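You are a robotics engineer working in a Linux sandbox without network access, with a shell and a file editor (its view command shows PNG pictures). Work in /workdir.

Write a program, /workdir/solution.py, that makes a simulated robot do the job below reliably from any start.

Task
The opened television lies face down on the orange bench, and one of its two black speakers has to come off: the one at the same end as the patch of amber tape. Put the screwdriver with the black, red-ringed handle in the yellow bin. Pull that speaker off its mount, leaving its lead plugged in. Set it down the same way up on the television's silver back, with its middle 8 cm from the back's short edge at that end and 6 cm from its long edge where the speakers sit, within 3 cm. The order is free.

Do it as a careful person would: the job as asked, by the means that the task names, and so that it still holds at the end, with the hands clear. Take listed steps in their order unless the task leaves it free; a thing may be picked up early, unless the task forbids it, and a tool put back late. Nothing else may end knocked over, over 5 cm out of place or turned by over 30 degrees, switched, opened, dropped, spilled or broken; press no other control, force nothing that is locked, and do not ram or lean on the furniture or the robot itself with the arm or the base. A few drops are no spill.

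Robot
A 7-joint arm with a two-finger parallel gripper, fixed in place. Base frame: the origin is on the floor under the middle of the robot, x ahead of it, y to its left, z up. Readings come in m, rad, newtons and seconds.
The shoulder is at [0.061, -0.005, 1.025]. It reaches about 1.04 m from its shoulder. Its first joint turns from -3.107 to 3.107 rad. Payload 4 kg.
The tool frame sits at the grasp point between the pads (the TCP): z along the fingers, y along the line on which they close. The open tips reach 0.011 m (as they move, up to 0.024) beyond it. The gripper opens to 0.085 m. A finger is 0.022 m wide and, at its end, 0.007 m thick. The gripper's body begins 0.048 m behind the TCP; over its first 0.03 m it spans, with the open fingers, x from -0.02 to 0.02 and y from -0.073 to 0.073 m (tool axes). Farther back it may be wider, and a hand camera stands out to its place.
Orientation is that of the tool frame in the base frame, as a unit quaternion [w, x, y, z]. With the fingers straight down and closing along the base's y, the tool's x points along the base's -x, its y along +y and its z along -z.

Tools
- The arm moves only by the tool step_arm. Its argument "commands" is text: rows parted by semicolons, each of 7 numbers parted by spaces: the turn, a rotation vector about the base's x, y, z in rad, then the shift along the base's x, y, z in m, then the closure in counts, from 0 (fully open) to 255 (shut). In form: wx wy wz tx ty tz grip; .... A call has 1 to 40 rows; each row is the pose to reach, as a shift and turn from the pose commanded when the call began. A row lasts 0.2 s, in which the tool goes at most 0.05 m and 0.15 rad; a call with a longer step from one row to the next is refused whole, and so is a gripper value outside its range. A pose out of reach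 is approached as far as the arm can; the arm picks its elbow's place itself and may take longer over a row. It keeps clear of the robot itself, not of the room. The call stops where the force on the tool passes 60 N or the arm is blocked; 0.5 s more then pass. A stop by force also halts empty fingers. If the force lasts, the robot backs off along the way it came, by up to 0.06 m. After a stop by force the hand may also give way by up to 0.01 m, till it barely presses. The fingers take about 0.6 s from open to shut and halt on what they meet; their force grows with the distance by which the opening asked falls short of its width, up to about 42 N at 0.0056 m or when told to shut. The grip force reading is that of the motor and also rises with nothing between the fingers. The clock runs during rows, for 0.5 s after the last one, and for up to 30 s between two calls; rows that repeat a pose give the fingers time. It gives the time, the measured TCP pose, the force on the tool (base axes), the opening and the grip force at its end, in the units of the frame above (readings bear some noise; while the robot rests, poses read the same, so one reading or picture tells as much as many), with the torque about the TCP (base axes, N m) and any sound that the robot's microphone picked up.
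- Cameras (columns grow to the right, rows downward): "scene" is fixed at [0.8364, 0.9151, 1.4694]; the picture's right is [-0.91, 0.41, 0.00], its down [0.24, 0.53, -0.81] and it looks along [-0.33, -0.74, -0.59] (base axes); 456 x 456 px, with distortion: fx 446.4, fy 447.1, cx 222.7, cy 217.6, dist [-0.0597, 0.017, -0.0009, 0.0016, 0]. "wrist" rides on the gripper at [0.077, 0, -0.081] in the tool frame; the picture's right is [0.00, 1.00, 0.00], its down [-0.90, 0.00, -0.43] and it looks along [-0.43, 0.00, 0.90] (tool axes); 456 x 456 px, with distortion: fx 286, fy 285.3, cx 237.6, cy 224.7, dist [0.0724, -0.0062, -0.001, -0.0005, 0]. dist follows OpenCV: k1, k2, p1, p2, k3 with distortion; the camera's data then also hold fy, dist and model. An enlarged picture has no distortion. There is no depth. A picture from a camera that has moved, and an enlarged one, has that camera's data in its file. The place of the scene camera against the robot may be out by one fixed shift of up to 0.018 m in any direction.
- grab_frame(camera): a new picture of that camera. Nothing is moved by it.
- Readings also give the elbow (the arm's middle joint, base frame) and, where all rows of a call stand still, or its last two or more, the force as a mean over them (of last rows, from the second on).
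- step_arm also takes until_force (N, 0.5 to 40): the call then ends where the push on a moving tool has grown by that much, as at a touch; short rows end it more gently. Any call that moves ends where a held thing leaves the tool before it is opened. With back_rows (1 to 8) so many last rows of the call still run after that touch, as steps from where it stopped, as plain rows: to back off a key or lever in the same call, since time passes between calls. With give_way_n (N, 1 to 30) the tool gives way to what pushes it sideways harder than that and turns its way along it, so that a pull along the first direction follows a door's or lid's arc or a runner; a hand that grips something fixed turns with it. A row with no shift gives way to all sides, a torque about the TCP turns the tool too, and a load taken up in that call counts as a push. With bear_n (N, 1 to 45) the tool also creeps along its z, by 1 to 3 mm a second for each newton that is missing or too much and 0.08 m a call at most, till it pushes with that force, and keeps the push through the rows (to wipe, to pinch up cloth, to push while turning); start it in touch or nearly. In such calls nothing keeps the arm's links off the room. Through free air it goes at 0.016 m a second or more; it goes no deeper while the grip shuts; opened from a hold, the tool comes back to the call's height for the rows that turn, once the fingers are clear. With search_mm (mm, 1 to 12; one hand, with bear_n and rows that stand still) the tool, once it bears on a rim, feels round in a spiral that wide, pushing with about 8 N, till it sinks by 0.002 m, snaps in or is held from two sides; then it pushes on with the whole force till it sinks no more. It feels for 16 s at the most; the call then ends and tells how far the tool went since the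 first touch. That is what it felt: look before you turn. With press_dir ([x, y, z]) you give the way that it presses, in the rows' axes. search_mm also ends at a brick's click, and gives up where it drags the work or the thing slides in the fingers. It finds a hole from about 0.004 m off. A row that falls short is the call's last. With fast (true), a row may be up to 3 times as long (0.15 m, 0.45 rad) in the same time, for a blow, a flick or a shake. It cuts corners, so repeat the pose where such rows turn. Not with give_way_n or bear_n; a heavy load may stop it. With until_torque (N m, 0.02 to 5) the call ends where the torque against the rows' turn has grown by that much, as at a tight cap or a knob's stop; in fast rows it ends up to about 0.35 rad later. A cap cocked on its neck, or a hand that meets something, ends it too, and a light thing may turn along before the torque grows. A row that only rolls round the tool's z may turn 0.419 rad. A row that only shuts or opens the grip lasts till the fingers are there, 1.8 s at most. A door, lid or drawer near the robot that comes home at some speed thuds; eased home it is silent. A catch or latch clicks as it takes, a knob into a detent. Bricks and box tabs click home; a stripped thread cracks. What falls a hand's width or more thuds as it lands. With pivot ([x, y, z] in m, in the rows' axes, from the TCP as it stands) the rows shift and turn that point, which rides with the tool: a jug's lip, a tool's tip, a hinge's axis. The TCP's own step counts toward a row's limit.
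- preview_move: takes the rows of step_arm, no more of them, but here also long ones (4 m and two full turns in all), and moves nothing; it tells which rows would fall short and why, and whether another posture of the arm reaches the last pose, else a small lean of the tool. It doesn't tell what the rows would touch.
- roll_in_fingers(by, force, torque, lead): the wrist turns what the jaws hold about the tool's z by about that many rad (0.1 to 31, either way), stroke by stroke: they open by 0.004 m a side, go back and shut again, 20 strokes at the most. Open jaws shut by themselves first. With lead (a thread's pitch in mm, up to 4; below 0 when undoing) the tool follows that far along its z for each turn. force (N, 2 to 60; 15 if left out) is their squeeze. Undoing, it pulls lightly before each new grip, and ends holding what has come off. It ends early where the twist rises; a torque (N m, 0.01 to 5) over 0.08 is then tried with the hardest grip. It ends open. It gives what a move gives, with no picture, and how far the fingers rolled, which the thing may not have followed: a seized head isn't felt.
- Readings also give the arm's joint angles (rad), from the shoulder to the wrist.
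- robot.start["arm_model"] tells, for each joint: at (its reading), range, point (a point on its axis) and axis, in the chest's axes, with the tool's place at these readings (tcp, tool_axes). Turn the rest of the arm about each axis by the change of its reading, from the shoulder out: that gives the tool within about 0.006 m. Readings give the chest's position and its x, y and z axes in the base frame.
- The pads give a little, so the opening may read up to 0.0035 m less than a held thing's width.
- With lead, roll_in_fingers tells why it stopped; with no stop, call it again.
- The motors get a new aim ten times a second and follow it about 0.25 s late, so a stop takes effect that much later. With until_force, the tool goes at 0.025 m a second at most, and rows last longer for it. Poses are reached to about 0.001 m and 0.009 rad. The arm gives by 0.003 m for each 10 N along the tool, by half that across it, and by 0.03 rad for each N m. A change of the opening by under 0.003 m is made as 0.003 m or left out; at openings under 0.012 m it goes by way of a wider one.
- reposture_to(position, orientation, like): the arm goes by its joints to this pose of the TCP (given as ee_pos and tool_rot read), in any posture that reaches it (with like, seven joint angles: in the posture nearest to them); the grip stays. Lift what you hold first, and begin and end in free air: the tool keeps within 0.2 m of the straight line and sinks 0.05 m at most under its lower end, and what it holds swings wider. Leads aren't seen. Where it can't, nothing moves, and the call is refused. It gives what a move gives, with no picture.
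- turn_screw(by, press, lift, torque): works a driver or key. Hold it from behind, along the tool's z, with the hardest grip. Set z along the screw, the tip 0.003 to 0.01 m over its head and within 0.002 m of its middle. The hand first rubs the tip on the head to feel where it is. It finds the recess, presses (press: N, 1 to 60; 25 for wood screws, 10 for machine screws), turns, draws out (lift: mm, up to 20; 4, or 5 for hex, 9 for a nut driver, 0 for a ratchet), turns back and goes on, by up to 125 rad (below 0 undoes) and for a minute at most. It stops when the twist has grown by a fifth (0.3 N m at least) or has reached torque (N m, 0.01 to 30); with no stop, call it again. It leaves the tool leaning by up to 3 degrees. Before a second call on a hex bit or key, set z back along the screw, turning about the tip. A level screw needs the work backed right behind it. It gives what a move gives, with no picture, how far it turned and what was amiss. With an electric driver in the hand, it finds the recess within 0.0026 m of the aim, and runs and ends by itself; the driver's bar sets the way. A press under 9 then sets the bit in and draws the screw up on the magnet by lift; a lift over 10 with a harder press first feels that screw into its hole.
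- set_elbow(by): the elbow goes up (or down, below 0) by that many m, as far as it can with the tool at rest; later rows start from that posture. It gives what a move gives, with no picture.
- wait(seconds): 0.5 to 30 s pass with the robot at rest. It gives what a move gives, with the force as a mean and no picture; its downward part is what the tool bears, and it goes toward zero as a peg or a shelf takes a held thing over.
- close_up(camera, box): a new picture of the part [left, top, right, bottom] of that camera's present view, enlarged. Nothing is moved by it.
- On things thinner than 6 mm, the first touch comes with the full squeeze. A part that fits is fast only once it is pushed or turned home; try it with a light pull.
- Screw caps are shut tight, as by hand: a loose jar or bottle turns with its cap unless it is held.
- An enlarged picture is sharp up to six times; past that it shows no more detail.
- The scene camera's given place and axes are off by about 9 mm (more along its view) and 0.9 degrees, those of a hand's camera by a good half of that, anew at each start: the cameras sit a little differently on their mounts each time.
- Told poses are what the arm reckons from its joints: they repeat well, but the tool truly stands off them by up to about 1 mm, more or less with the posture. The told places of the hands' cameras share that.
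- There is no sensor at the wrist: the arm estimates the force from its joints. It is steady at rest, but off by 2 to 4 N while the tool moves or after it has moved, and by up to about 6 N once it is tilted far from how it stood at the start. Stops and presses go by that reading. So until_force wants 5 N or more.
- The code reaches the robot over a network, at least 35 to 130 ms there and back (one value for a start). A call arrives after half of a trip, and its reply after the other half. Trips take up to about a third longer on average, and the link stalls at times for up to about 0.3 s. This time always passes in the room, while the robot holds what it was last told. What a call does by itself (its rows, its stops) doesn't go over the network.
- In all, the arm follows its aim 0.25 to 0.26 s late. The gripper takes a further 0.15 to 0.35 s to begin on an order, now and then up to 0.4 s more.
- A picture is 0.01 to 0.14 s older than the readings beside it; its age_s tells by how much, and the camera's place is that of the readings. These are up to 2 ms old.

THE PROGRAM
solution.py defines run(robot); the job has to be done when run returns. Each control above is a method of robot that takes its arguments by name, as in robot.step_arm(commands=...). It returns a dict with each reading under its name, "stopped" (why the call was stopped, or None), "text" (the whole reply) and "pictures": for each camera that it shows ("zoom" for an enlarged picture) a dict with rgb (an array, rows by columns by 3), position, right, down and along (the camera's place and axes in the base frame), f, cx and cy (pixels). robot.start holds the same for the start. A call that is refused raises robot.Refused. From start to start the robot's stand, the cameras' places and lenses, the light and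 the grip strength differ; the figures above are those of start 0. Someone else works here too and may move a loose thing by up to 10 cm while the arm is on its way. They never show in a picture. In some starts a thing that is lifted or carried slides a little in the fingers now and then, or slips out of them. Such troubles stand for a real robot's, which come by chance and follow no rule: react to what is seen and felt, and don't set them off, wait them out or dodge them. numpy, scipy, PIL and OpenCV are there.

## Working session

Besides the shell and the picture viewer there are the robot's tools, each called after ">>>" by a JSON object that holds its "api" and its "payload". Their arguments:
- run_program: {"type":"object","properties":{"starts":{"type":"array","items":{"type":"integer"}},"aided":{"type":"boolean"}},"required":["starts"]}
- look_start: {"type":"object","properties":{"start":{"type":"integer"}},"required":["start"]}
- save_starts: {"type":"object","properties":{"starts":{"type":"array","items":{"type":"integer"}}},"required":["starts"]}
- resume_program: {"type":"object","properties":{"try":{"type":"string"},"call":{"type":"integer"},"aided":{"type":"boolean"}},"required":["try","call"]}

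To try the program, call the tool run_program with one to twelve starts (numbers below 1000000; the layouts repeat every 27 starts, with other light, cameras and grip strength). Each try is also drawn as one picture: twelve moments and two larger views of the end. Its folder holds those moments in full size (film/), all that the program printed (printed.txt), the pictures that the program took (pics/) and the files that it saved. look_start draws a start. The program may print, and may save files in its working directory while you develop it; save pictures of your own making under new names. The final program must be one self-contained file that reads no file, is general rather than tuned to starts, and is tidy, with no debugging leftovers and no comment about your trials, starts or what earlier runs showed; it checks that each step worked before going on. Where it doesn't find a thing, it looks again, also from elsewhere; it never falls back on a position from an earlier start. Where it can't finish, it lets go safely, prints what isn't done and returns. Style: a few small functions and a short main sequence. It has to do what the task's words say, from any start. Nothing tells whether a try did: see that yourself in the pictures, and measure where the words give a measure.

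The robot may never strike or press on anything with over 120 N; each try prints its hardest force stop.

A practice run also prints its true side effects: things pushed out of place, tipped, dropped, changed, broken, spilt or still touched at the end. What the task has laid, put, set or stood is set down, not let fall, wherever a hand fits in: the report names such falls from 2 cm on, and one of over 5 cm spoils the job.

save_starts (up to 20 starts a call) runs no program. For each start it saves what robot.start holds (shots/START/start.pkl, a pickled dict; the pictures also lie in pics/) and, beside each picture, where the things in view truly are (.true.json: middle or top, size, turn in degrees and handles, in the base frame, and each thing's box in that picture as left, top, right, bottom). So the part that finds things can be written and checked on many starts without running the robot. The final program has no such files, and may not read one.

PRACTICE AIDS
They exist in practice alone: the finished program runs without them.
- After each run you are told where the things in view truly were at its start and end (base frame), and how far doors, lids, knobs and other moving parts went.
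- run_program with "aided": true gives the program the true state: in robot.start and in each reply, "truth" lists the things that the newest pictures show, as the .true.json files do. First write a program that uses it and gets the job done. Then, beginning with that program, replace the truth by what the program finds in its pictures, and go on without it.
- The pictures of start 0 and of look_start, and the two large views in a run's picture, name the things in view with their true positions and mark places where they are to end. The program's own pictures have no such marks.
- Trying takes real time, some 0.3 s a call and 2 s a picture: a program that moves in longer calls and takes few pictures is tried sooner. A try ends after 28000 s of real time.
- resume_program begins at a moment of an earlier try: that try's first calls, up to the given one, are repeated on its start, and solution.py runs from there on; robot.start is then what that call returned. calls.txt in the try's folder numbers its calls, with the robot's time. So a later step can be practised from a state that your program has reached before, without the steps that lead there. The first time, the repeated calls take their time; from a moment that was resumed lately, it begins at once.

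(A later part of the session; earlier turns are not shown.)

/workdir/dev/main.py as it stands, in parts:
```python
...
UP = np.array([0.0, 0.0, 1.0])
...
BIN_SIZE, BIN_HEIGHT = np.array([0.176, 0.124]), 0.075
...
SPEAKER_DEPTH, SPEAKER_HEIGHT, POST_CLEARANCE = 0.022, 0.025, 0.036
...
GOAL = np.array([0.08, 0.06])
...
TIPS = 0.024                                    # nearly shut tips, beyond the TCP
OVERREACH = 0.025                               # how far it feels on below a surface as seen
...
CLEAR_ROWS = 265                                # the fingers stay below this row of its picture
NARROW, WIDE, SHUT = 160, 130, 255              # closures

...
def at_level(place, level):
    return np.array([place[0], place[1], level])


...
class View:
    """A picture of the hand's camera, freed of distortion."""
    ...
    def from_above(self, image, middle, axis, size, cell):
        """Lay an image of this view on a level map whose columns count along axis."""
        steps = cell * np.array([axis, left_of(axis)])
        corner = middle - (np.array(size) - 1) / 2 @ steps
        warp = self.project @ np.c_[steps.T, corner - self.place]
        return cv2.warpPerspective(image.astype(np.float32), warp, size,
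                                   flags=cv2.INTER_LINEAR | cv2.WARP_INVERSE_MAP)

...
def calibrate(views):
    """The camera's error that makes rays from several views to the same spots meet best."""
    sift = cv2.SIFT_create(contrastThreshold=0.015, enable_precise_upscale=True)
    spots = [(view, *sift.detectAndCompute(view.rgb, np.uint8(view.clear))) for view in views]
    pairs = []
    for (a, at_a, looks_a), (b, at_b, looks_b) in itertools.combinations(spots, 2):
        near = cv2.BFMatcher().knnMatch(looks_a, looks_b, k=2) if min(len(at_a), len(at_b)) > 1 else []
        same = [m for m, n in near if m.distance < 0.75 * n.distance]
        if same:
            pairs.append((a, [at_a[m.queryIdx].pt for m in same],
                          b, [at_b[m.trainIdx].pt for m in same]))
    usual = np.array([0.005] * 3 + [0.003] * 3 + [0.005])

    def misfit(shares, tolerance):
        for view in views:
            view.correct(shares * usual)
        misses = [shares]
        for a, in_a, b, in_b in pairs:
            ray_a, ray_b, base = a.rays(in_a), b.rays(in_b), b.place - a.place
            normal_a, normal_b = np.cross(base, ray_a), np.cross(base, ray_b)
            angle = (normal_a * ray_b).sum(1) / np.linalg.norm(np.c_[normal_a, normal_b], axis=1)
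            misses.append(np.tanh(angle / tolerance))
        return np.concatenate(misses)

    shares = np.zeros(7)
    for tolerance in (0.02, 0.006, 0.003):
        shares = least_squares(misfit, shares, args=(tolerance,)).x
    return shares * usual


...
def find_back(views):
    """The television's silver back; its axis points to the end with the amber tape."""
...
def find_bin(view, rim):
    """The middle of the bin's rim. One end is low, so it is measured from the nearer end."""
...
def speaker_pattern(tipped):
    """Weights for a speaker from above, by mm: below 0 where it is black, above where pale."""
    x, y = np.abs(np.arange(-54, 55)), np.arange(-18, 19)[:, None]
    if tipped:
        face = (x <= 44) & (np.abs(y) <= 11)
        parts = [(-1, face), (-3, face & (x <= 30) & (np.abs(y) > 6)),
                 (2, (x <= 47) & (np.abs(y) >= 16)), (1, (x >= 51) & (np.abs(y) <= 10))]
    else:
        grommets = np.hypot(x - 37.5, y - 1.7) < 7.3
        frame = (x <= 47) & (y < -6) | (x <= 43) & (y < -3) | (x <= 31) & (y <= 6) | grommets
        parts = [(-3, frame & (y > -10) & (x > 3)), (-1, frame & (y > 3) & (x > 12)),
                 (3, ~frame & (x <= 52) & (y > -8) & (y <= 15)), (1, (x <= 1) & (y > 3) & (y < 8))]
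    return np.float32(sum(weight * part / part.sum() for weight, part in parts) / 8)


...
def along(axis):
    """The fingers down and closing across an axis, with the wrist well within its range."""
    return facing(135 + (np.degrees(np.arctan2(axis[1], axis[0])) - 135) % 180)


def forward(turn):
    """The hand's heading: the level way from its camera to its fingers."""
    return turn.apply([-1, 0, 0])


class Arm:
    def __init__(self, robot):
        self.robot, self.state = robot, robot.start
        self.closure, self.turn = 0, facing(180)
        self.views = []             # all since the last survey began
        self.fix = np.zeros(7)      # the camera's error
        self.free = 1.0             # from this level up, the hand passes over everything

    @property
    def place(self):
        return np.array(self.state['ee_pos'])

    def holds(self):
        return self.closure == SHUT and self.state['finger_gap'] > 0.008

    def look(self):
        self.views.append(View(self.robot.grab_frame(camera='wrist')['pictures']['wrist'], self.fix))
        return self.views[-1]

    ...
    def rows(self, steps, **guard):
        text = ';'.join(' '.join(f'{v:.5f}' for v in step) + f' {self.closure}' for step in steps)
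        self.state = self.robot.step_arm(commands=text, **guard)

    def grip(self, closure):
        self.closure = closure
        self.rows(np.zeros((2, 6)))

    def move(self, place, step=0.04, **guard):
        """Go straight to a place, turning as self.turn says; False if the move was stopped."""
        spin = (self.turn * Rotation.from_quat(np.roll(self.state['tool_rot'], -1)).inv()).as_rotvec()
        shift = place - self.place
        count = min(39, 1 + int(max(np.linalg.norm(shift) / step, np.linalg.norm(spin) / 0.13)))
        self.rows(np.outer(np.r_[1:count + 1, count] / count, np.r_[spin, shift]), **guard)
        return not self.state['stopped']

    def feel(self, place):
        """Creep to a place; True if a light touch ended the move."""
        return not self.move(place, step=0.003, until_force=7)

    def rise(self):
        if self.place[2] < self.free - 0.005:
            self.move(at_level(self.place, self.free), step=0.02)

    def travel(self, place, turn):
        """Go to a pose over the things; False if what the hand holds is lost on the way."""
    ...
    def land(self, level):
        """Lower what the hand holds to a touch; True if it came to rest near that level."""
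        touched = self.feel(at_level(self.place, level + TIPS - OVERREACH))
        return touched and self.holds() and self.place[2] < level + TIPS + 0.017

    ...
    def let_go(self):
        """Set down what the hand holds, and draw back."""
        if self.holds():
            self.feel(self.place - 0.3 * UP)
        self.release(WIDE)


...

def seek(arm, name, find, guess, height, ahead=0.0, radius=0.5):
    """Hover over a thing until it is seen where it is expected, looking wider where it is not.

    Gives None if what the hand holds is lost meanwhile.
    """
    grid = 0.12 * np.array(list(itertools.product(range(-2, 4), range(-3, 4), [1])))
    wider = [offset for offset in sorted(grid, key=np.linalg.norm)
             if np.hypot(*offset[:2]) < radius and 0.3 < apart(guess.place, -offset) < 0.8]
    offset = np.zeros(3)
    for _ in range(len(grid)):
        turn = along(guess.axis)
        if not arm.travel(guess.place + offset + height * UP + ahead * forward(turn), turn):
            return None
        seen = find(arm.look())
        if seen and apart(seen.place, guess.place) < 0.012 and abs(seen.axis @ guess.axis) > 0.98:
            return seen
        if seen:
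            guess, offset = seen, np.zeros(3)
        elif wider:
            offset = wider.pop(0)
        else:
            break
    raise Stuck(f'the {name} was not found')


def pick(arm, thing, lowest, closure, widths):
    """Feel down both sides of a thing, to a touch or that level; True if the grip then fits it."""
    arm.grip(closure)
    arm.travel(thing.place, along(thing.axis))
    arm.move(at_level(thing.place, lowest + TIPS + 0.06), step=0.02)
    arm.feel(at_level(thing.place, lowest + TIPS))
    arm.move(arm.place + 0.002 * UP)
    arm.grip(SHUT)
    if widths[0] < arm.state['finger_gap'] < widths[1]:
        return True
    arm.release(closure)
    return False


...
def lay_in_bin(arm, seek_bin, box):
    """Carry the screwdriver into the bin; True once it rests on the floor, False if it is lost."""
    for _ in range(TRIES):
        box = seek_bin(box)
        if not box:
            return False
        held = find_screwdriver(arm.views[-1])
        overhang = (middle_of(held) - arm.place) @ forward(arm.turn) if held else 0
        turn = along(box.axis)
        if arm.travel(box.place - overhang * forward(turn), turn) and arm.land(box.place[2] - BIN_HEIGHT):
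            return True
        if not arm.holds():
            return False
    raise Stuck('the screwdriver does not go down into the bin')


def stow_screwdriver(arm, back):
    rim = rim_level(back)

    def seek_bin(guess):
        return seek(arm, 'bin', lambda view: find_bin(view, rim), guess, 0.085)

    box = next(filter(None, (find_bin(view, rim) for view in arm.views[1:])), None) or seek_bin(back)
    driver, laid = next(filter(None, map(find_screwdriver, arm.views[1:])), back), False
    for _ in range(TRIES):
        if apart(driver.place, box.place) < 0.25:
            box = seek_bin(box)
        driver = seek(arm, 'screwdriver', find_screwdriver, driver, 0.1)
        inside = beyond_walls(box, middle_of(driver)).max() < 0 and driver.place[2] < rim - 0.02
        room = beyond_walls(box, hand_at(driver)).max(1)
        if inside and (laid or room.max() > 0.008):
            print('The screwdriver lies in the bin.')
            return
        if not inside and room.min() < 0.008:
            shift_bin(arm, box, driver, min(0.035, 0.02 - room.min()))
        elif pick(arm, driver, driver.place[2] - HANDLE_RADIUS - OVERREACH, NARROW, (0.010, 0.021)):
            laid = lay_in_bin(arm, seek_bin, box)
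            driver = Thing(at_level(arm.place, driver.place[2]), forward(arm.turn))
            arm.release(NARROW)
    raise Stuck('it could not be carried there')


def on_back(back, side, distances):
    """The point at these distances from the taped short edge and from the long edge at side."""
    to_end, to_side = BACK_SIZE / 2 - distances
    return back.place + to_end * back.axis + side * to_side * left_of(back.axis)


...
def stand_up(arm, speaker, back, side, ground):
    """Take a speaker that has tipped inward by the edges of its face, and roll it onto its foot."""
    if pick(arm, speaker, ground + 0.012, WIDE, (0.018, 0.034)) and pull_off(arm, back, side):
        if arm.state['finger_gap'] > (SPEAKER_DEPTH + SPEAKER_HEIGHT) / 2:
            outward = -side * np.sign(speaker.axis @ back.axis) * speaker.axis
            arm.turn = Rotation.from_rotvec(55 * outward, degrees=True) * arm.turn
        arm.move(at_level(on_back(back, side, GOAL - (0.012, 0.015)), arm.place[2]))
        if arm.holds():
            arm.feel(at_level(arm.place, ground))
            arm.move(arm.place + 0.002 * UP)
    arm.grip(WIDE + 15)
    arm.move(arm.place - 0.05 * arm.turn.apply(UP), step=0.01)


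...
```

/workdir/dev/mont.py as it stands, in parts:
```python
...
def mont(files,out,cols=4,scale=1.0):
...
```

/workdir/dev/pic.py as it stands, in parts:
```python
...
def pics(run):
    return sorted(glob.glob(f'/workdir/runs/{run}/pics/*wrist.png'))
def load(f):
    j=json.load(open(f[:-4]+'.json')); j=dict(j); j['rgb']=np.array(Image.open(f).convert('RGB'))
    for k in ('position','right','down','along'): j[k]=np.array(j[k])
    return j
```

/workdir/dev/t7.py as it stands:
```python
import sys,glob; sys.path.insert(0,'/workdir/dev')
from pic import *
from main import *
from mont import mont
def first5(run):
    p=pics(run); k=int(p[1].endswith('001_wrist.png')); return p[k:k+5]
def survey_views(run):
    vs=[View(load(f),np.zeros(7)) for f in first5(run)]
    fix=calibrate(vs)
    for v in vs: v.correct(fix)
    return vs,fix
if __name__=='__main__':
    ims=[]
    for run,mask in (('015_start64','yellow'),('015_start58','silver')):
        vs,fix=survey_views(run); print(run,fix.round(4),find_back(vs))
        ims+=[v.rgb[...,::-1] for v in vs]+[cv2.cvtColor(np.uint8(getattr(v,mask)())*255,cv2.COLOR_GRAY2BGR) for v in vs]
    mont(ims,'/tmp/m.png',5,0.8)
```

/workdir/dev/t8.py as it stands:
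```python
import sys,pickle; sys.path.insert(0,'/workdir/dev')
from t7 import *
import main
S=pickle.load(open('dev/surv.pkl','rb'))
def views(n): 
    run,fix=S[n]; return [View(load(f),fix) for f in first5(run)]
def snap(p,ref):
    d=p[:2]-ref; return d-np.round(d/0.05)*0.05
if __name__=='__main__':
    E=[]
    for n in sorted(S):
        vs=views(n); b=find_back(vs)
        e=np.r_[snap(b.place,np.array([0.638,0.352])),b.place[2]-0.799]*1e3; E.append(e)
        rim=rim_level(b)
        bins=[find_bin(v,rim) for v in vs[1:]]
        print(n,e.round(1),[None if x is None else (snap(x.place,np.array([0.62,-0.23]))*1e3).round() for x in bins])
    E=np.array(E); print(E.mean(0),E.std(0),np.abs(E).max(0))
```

View /workdir/runs/021_start43/film.png

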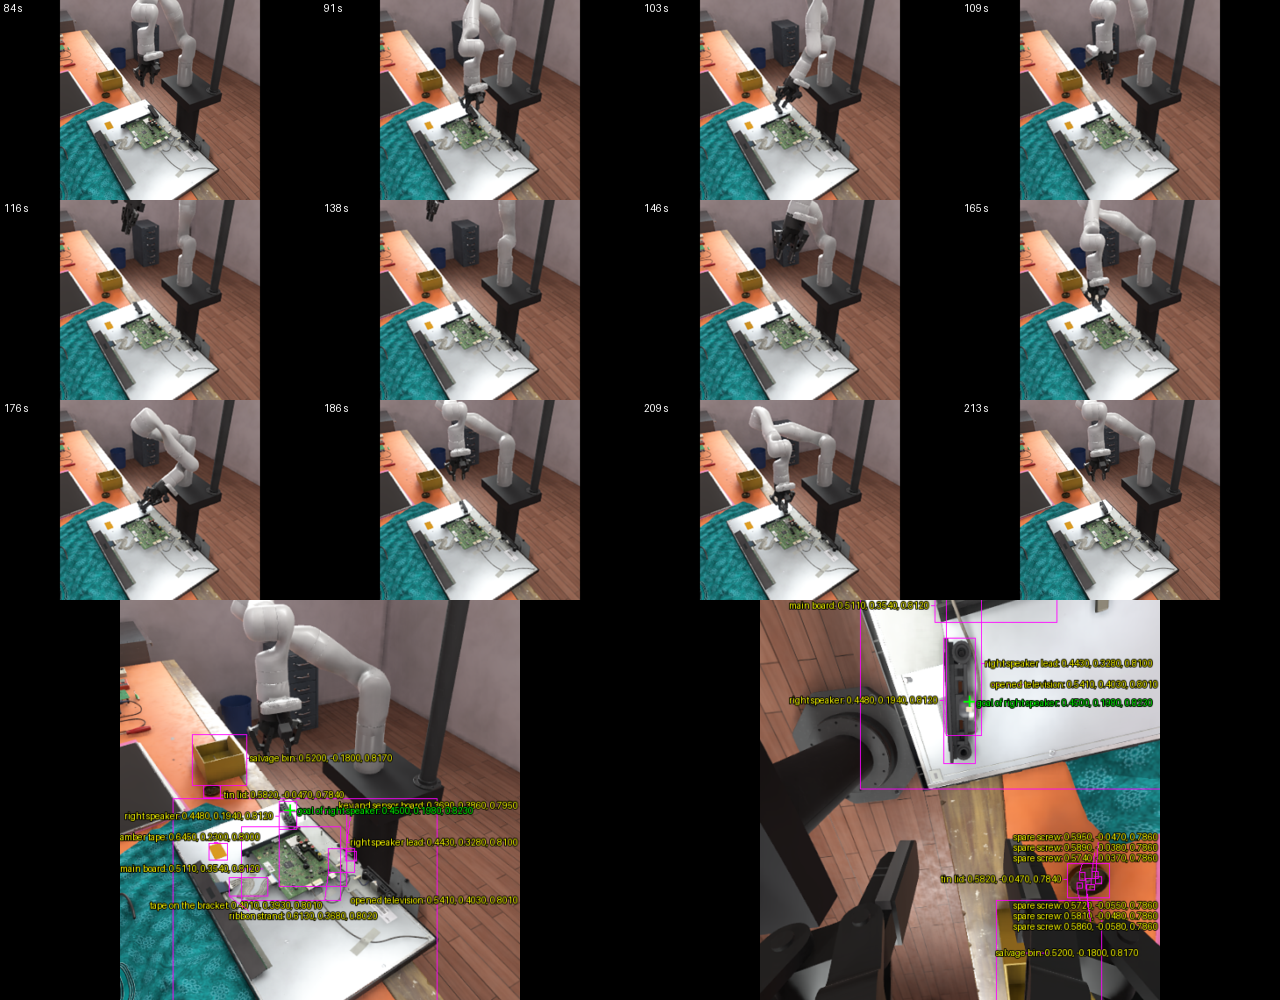

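```bash
cd /workdir; python3 - <<'E'
s=open('dev/main.py').read()
def rep(a,b):
    global s
    assert s.count(a)==1,(s.count(a),a)
    s=s.replace(a,b)
rep("lowest + TIPS + 0.06)","lowest + TIPS + 0.065)")
rep("""        self.free = 1.0             # from this level up, the hand passes over everything
""","""        self.free = 1.0             # from this level up, the hand passes over everything
        self.source = None          # the place and turn of its last grip
""")
rep("""        self.closure = closure
        self.rows(np.zeros((2, 6)))""","""        self.closure, self.source = closure, (self.place, self.turn)
        self.rows(np.zeros((2, 6)))""")
rep('''        """Set down what the hand holds, and draw back."""
        if self.holds():
            self.feel(self.place - 0.3 * UP)
''','''        """Put what the hand holds back where it was taken, and draw back."""
        if self.holds():
            self.rise()
            place, self.turn = self.source
            self.move(at_level(place, self.free))
            self.feel(place - OVERREACH * UP)
''')
rep("""        self.views.append(View(self.robot.grab_frame(camera='wrist')['pictures']['wrist'], self.fix))
""","""        picture = self.robot.grab_frame(camera='wrist')['pictures']['wrist']
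        self.views.append(View(picture, self.fix))
""")
rep("""        spin = (self.turn * Rotation.from_quat(np.roll(self.state['tool_rot'], -1)).inv()).as_rotvec()
        shift = place - self.place
""","""        present = Rotation.from_quat(np.roll(self.state['tool_rot'], -1))
        spin, shift = (self.turn * present.inv()).as_rotvec(), place - self.place
""")
rep("""    pairs = []
    for (a, at_a, looks_a), (b, at_b, looks_b) in itertools.combinations(spots, 2):
        near = cv2.BFMatcher().knnMatch(looks_a, looks_b, k=2) if min(len(at_a), len(at_b)) > 1 else []
""","""    spots = [(view, at, looks) for view, at, looks in spots if len(at) > 1]
    pairs = []
    for (a, at_a, looks_a), (b, at_b, looks_b) in itertools.combinations(spots, 2):
        near = cv2.BFMatcher().knnMatch(looks_a, looks_b, k=2)
""")
rep("""        turn = along(box.axis)
        if arm.travel(box.place - overhang * forward(turn), turn) and arm.land(box.place[2] - BIN_HEIGHT):
""","""        turn, floor = along(box.axis), box.place[2] - BIN_HEIGHT
        if arm.travel(box.place - overhang * forward(turn), turn) and arm.land(floor):
""")
rep("""    box = next(filter(None, (find_bin(view, rim) for view in arm.views[1:])), None) or seek_bin(back)
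    driver, laid = next(filter(None, map(find_screwdriver, arm.views[1:])), back), False
""","""    box = first_sight(arm, lambda view: find_bin(view, rim)) or seek_bin(back)
    driver, laid = first_sight(arm, find_screwdriver) or back, False
""")
rep('''def seek(arm, name, find''','''def first_sight(arm, find):
    """A thing as the first of the survey's views from above shows it, or None."""
    return next(filter(None, map(find, arm.views[1:])), None)


def seek(arm, name, find''')
rep('''    """Weights for a speaker from above, by mm: below 0 where it is black, above where pale."""
''','''    """Weights for a speaker from above, by mm: below 0 where it is black, above where pale.

    The plain face of a tipped one fits more things, so its weights add up to less.
    """
''')
rep("""            outward = -side * np.sign(speaker.axis @ back.axis) * speaker.axis
            arm.turn = Rotation.from_rotvec(55 * outward, degrees=True) * arm.turn
""","""            hinge = -side * np.sign(speaker.axis @ back.axis) * speaker.axis
            arm.turn = Rotation.from_rotvec(np.radians(55) * hinge) * arm.turn
""")
rep("""        if arm.state['finger_gap'] > (SPEAKER_DEPTH + SPEAKER_HEIGHT) / 2:
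""","""        if arm.state['finger_gap'] > (SPEAKER_DEPTH + SPEAKER_HEIGHT) / 2:      # still tipped
""")
rep("arm.grip(WIDE + 15)","arm.grip(MEDIUM)")
rep("arm.move(arm.place - 0.05 * arm.turn.apply(UP), step=0.01)","arm.move(arm.place - 0.02 * arm.turn.apply(UP), step=0.01)")
rep("NARROW, WIDE, SHUT = 160, 130, 255              # closures","WIDE, MEDIUM, NARROW, SHUT = 130, 145, 160, 255     # closures")
rep('"""Take a speaker that has tipped inward by the edges of its face, and roll it onto its foot."""','"""Take a speaker that has tipped inward by the edges of its face, and roll it upright."""')
open('dev/main.py','w').write(s)
E
awk 'length>100{print FILENAME": "FNR": "length}' dev/main.py; python3 -m pyflakes dev/main.py 2>&1 | head; python3 -c "
import cv2,numpy as np
print(cv2.threshold(np.zeros(0,np.uint8),0,1,cv2.THRESH_OTSU))"; sed -n 1,45p dev/main.py; sed -n '/^# -* the job/,$p' dev/main.py
```

```text
python3.13: No module named pyflakes
(0.0, None)
"""Lay the screwdriver in the yellow bin and move one speaker onto the television's back."""
import itertools
from collections import namedtuple

import cv2
import numpy as np
from scipy.optimize import least_squares
from scipy.spatial.transform import Rotation

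UP = np.array([0.0, 0.0, 1.0])
TRIES = 8

# The things, in m.
BACK_SIZE, TV_THICKNESS = np.array([0.545, 0.336]), 0.018
BIN_SIZE, BIN_HEIGHT = np.array([0.176, 0.124]), 0.075
RINGS = (0.0, 0.0303, 0.053)                    # along the screwdriver from its butt: red,
BLACK = (0.01, 0.02, 0.041, 0.064, 0.074)       # black,
WAIST, MIDDLE = 0.048, 0.063                    # where it is gripped, and its middle
RING_WIDTHS, HANDLE_RADIUS = (0.019, 0.016, 0.0115), 0.009
SPEAKER_DEPTH, SPEAKER_HEIGHT, POST_CLEARANCE = 0.022, 0.025, 0.036
MOUNT = np.array([0.139, 0.017])                # from the back's short edge and its long edge
GOAL = np.array([0.08, 0.06])

# The hand.
TIPS = 0.024                                    # nearly shut tips, beyond the TCP
OVERREACH = 0.025                               # how far it feels on below a surface as seen
KNUCKLES = 0.052                                # half its width at the height of the bin's rim
CLEAR_ROWS = 265                                # the fingers stay below this row of its picture
WIDE, MEDIUM, NARROW, SHUT = 130, 145, 160, 255     # closures

# Places and headings from which the hand looks over the bench.
SURVEY = [((0.47, -0.15, 1.2), 180), ((0.47, 0.1, 1.2), 180), ((0.47, 0.35, 1.2), 180),
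          ((0.47, 0.3, 1.15), 270)]

# A point of a thing, the level unit vector along it, and whether it has tipped over.
Thing = namedtuple('Thing', 'place axis tipped', defaults=[False])


class Stuck(Exception):
    """A step that cannot be finished."""


def heading(angle):
    return np.array([np.cos(angle), np.sin(angle), 0.0])

# ---------------------------------------------------------------- the job

def survey(arm):
    """Look over the bench, learn the camera's error and find the television's back."""
    arm.views.clear()
    arm.look()
    arm.unwind(SURVEY[0][0])
    for shift in np.array([(0, 0, 0), (0.08, 0.1, 0.04), (0, -0.3, 0.04)]):
        for place, yaw in SURVEY:
            arm.travel(place + shift, facing(yaw, lean=20))
            arm.look()
        arm.fix = calibrate(arm.views)
        for view in arm.views:
            view.correct(arm.fix)
        back = find_back(arm.views)
        if back:
            arm.free = rim_level(back) + TIPS + 0.03
            return back
    raise Stuck('the television was not found')


def rim_level(back):
    return back.place[2] - TV_THICKNESS + BIN_HEIGHT


def first_sight(arm, find):
    """A thing as the first of the survey's views from above shows it, or None."""
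    return next(filter(None, map(find, arm.views[1:])), None)


def seek(arm, name, find, guess, height, ahead=0.0, radius=0.5):
    """Hover over a thing until it is seen where it is expected, looking wider where it is not.

    Gives None if what the hand holds is lost meanwhile.
    """
    grid = 0.12 * np.array(list(itertools.product(range(-2, 4), range(-3, 4), [1])))
    wider = [offset for offset in sorted(grid, key=np.linalg.norm)
             if np.hypot(*offset[:2]) < radius and 0.3 < apart(guess.place, -offset) < 0.8]
    offset = np.zeros(3)
    for _ in range(len(grid)):
        turn = along(guess.axis)
        if not arm.travel(guess.place + offset + height * UP + ahead * forward(turn), turn):
            return None
        seen = find(arm.look())
        if seen and apart(seen.place, guess.place) < 0.012 and abs(seen.axis @ guess.axis) > 0.98:
            return seen
        if seen:
            guess, offset = seen, np.zeros(3)
        elif wider:
            offset = wider.pop(0)
        else:
            break
    raise Stuck(f'the {name} was not found')


def pick(arm, thing, lowest, closure, widths):
    """Feel down both sides of a thing, to a touch or that level; True if the grip then fits it."""
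    arm.grip(closure)
    arm.travel(thing.place, along(thing.axis))
    arm.move(at_level(thing.place, lowest + TIPS + 0.065), step=0.02)
    arm.feel(at_level(thing.place, lowest + TIPS))
    arm.move(arm.place + 0.002 * UP)
    arm.grip(SHUT)
    if widths[0] < arm.state['finger_gap'] < widths[1]:
        return True
    arm.release(closure)
    return False


def middle_of(driver):
    return driver.place + (MIDDLE - WAIST) * driver.axis


def beyond_walls(box, points):
    """How far points lie outside the bin, along it and across it; below 0 is within."""
    return np.abs((points - box.place) @ np.c_[box.axis, left_of(box.axis)]) - BIN_SIZE / 2


def hand_at(driver):
    """Points across the hand's width where it would grip the screwdriver."""
    return driver.place + np.outer(np.linspace(-KNUCKLES, KNUCKLES, 9), left_of(driver.axis))


def shift_bin(arm, box, driver, distance):
    """Pinch the wall that the screwdriver lies against, and slide the bin away from it."""
    nearest = beyond_walls(box, driver.place).argmax()
    outward = (box.axis, left_of(box.axis))[nearest]
    outward = outward * np.sign((driver.place - box.place) @ outward)
    wall = box.place + outward * BIN_SIZE[nearest] / 2
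    arm.grip(NARROW)
    arm.travel(wall, along(left_of(outward)))
    if not arm.feel(wall - 0.005 * UP):
        arm.grip(SHUT)
        arm.feel(arm.place - distance * outward)
    arm.release(NARROW)


def lay_in_bin(arm, seek_bin, box):
    """Carry the screwdriver into the bin; True once it rests on the floor, False if it is lost."""
    for _ in range(TRIES):
        box = seek_bin(box)
        if not box:
            return False
        held = find_screwdriver(arm.views[-1])
        overhang = (middle_of(held) - arm.place) @ forward(arm.turn) if held else 0
        turn, floor = along(box.axis), box.place[2] - BIN_HEIGHT
        if arm.travel(box.place - overhang * forward(turn), turn) and arm.land(floor):
            return True
        if not arm.holds():
            return False
    raise Stuck('the screwdriver does not go down into the bin')


def stow_screwdriver(arm, back):
    rim = rim_level(back)

    def seek_bin(guess):
        return seek(arm, 'bin', lambda view: find_bin(view, rim), guess, 0.085)

    box = first_sight(arm, lambda view: find_bin(view, rim)) or seek_bin(back)
    driver, laid = first_sight(arm, find_screwdriver) or back, False
    for _ in range(TRIES):
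        if apart(driver.place, box.place) < 0.25:
            box = seek_bin(box)
        driver = seek(arm, 'screwdriver', find_screwdriver, driver, 0.1)
        inside = beyond_walls(box, middle_of(driver)).max() < 0 and driver.place[2] < rim - 0.02
        room = beyond_walls(box, hand_at(driver)).max(1)
        if inside and (laid or room.max() > 0.008):
            print('The screwdriver lies in the bin.')
            return
        if not inside and room.min() < 0.008:
            shift_bin(arm, box, driver, min(0.035, 0.02 - room.min()))
        elif pick(arm, driver, driver.place[2] - HANDLE_RADIUS - OVERREACH, NARROW, (0.010, 0.021)):
            laid = lay_in_bin(arm, seek_bin, box)
            driver = Thing(at_level(arm.place, driver.place[2]), forward(arm.turn))
            arm.release(NARROW)
    raise Stuck('it could not be carried there')


def on_back(back, side, distances):
    """The point at these distances from the taped short edge and from the long edge at side."""
    to_end, to_side = BACK_SIZE / 2 - distances
    return back.place + to_end * back.axis + side * to_side * left_of(back.axis)


def pull_off(arm, back, side):
    """Draw the gripped speaker straight up and in from its posts; True if it then hangs free."""
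    seat, load = arm.place, arm.state['force'][2]
    for lift in (0.016, POST_CLEARANCE):
        arm.move(seat + lift * UP, step=0.002, until_force=40)
        if not arm.holds():
            return False
        if abs(arm.state['force'][2] - load) > 8:
            arm.move(seat, step=0.004)
            return False
    arm.move(arm.place - 0.016 * side * left_of(back.axis), step=0.01)
    return arm.holds()


def set_down(arm, back, side, ground):
    """Stand the held speaker clear of the board's frame; False if it is lost on the way."""
    level = arm.place[2]
    for clearance in (0.007, 0.012, 0.017):
        stopped = arm.feel(at_level(on_back(back, side, GOAL - (clearance, 0)), level))
        if not stopped and arm.land(ground):
            return True
        if not arm.holds():
            return False
        level += 0.008
        arm.move(at_level(arm.place, level), step=0.01)
    return arm.feel(at_level(arm.place, ground)) and arm.holds()    # it hangs low in the fingers


def stand_up(arm, speaker, back, side, ground):
    """Take a speaker that has tipped inward by the edges of its face, and roll it upright."""
    if pick(arm, speaker, ground + 0.012, WIDE, (0.018, 0.034)) and pull_off(arm, back, side):
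        if arm.state['finger_gap'] > (SPEAKER_DEPTH + SPEAKER_HEIGHT) / 2:      # still tipped
            hinge = -side * np.sign(speaker.axis @ back.axis) * speaker.axis
            arm.turn = Rotation.from_rotvec(np.radians(55) * hinge) * arm.turn
        arm.move(at_level(on_back(back, side, GOAL - (0.012, 0.015)), arm.place[2]))
        if arm.holds():
            arm.feel(at_level(arm.place, ground))
            arm.move(arm.place + 0.002 * UP)
    arm.grip(MEDIUM)
    arm.move(arm.place - 0.02 * arm.turn.apply(UP), step=0.01)


def seek_speaker(arm, back, place, axis):
    """The speaker near a place; the other speaker is too far off to be taken for it."""
    top = back.place[2] + SPEAKER_HEIGHT

    def find(view):
        seen = find_speaker(view, top)
        return seen if seen and apart(seen.place, place) < 0.14 else None

    return seek(arm, 'speaker', find, Thing(at_level(place, top), axis), 0.14, 0.055, radius=0.2)


def move_speaker(arm, back):
    mounts = [on_back(back, side, MOUNT) for side in (-1, 1)]
    speaker = seek_speaker(arm, back, min(mounts, key=np.linalg.norm), back.axis)
    driver = find_screwdriver(arm.views[-1])
    if min(apart(speaker.place, mount) for mount in mounts) > 0.015:
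        back = survey(arm)                                      # the television has been moved
    side = np.sign((speaker.place - back.place) @ left_of(back.axis))
    goal, felt = on_back(back, side, GOAL), []
    if driver and apart(driver.place, goal) < 0.08:
        raise Stuck('the screwdriver lies in its way')
    for _ in range(TRIES):
        stood = False
        if speaker.tipped:
            stand_up(arm, speaker, back, side, min(felt, default=back.place[2]))
        elif pick(arm, speaker, back.place[2] - OVERREACH, WIDE, (0.018, 0.027)):
            felt.append(arm.place[2] - TIPS)
            stood = pull_off(arm, back, side) and set_down(arm, back, side, felt[-1])
            arm.release(WIDE)
        speaker = seek_speaker(arm, back, arm.place, speaker.axis)
        if stood and not speaker.tipped and apart(speaker.place, goal) < 0.022:
            print(f'The speaker stands {1000 * apart(speaker.place, goal):.0f} mm from its place.')
            return
    raise Stuck('it could not be carried to its place')


def attempt(arm, job, step, *things):
    """Do one part of the job; where it cannot be finished, let go and say so."""
    try:
        return step(arm, *things)
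    except (Stuck, arm.robot.Refused) as reason:
        arm.let_go()
        print(f'Not done: {job}; {reason}.')
        return None


def run(robot):
    arm = Arm(robot)
    back = attempt(arm, 'the whole job', survey)
    if back:
        attempt(arm, 'putting the screwdriver in the bin', stow_screwdriver, back)
        attempt(arm, 'moving the speaker', move_speaker, back)
```

```bash
cd /workdir; cat > dev/t14.py <<'E'
from t8 import *
ims=[]
for n in (55,57,62):
    run,fix=S[n]; b=find_back(views(n)); v=View(load(pics(run)[-1]),fix)
    g=on_back(b,-1,GOAL)
    im=np.uint8(v.from_above(v.rgb,g,b.axis,(500,400),0.0004))[...,::-1].copy()
    for k in range(-10,11):
        cv2.line(im,(250+25*k,195),(250+25*k,205),(0,0,255),1); cv2.line(im,(245,200+25*k),(255,200+25*k),(0,0,255),1)
    ims.append(im)
mont(ims,'/tmp/m.png',3,1.2)
E
python3 dev/t14.py
```

```text
(no output)
```

View /tmp/m.png

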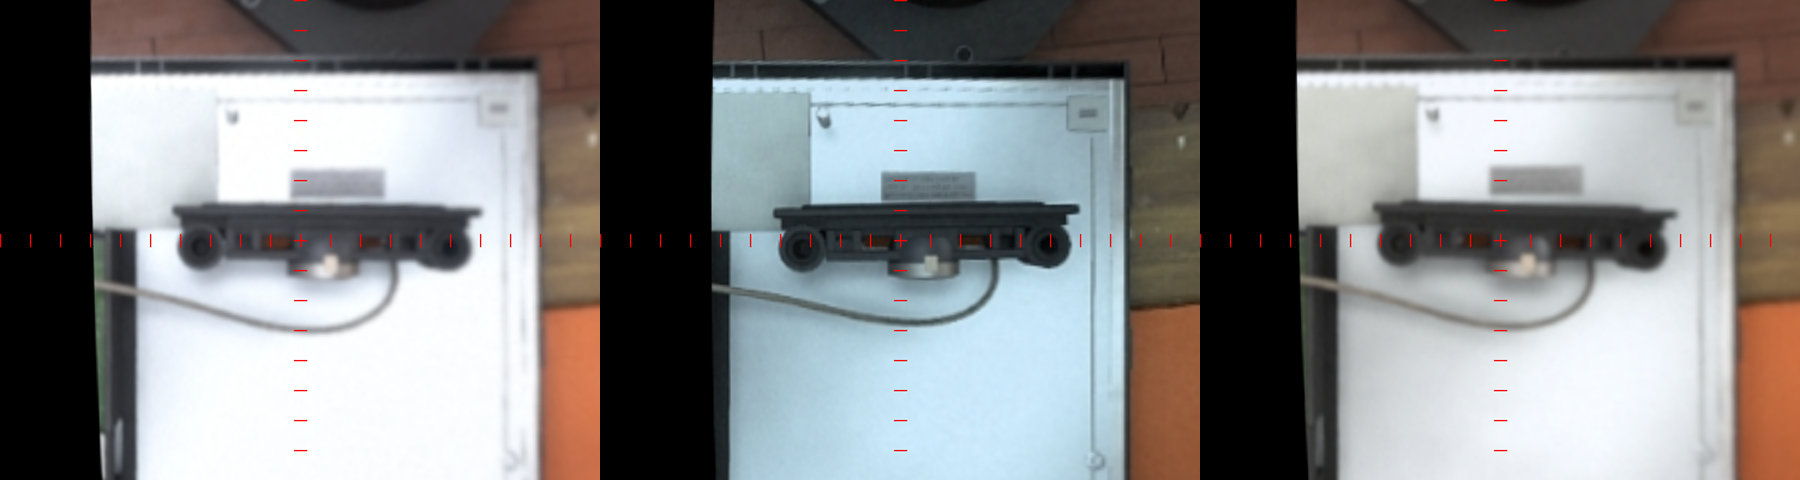

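```bash
cd /workdir; python3 - <<'E'
s=open('dev/main.py').read()
def rep(a,b):
    global s
    assert s.count(a)==1,(s.count(a),a)
    s=s.replace(a,b)
rep('''    """Stand the held speaker clear of the board's frame; False if it is lost on the way."""''','''    """Stand the held speaker clear of the board and the bracket; False if it is lost meanwhile."""''')
rep("GOAL - (clearance, 0))","GOAL + (-clearance, 0.008))")
rep("(0.007, 0.012, 0.017)","(0.005, 0.01, 0.015)")
rep("""            print('The screwdriver lies in the bin.')
""","""            print(f'The screwdriver {"is laid in" if laid else "has fallen into"} the bin.')
""")
rep("""WIDE, MEDIUM, NARROW, SHUT = 130, 145, 160, 255     # closures""","""WIDE, MEDIUM, NARROW, SHUT = 130, 145, 160, 255  # closures""")
a=s.index("# The things, in m."); b=s.index("# Places and headings")
import re
blk=s[a:b]
blk='\n'.join((re.sub(r'^(\S.*?)\s+(# .*)$',lambda m:m.group(1).ljust(52)+m.group(2),l) if not l.startswith('#') else l) for l in blk.split('\n'))
s=s[:a]+blk+s[b:]
rep("# the fingers stay below this row of its picture","# the fingers stay below this row of a picture")
open('dev/main.py','w').write(s)
E
awk 'length>100{print FILENAME": "FNR": "length}' dev/main.py; sed -n 12,30p dev/main.py; sed "s/_WHICH = .*/_WHICH = ('sd',)/" dev/drop.py > dev/drop_sd.py; cat dev/main.py dev/tail.py dev/drop_sd.py > solution.py
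```

```text
# The things, in m.
BACK_SIZE, TV_THICKNESS = np.array([0.545, 0.336]), 0.018
BIN_SIZE, BIN_HEIGHT = np.array([0.176, 0.124]), 0.075
RINGS = (0.0, 0.0303, 0.053)                        # along the screwdriver from its butt: red,
BLACK = (0.01, 0.02, 0.041, 0.064, 0.074)           # black,
WAIST, MIDDLE = 0.048, 0.063                        # where it is gripped, and its middle
RING_WIDTHS, HANDLE_RADIUS = (0.019, 0.016, 0.0115), 0.009
SPEAKER_DEPTH, SPEAKER_HEIGHT, POST_CLEARANCE = 0.022, 0.025, 0.036
MOUNT = np.array([0.139, 0.017])                    # from the back's short edge and its long edge
GOAL = np.array([0.08, 0.06])

# The hand.
TIPS = 0.024                                        # nearly shut tips, beyond the TCP
OVERREACH = 0.025                                   # how far it feels on below a surface as seen
KNUCKLES = 0.052                                    # half its width at the height of the bin's rim
CLEAR_ROWS = 265                                    # the fingers stay below this row of a picture
WIDE, MEDIUM, NARROW, SHUT = 130, 145, 160, 255     # closures
```

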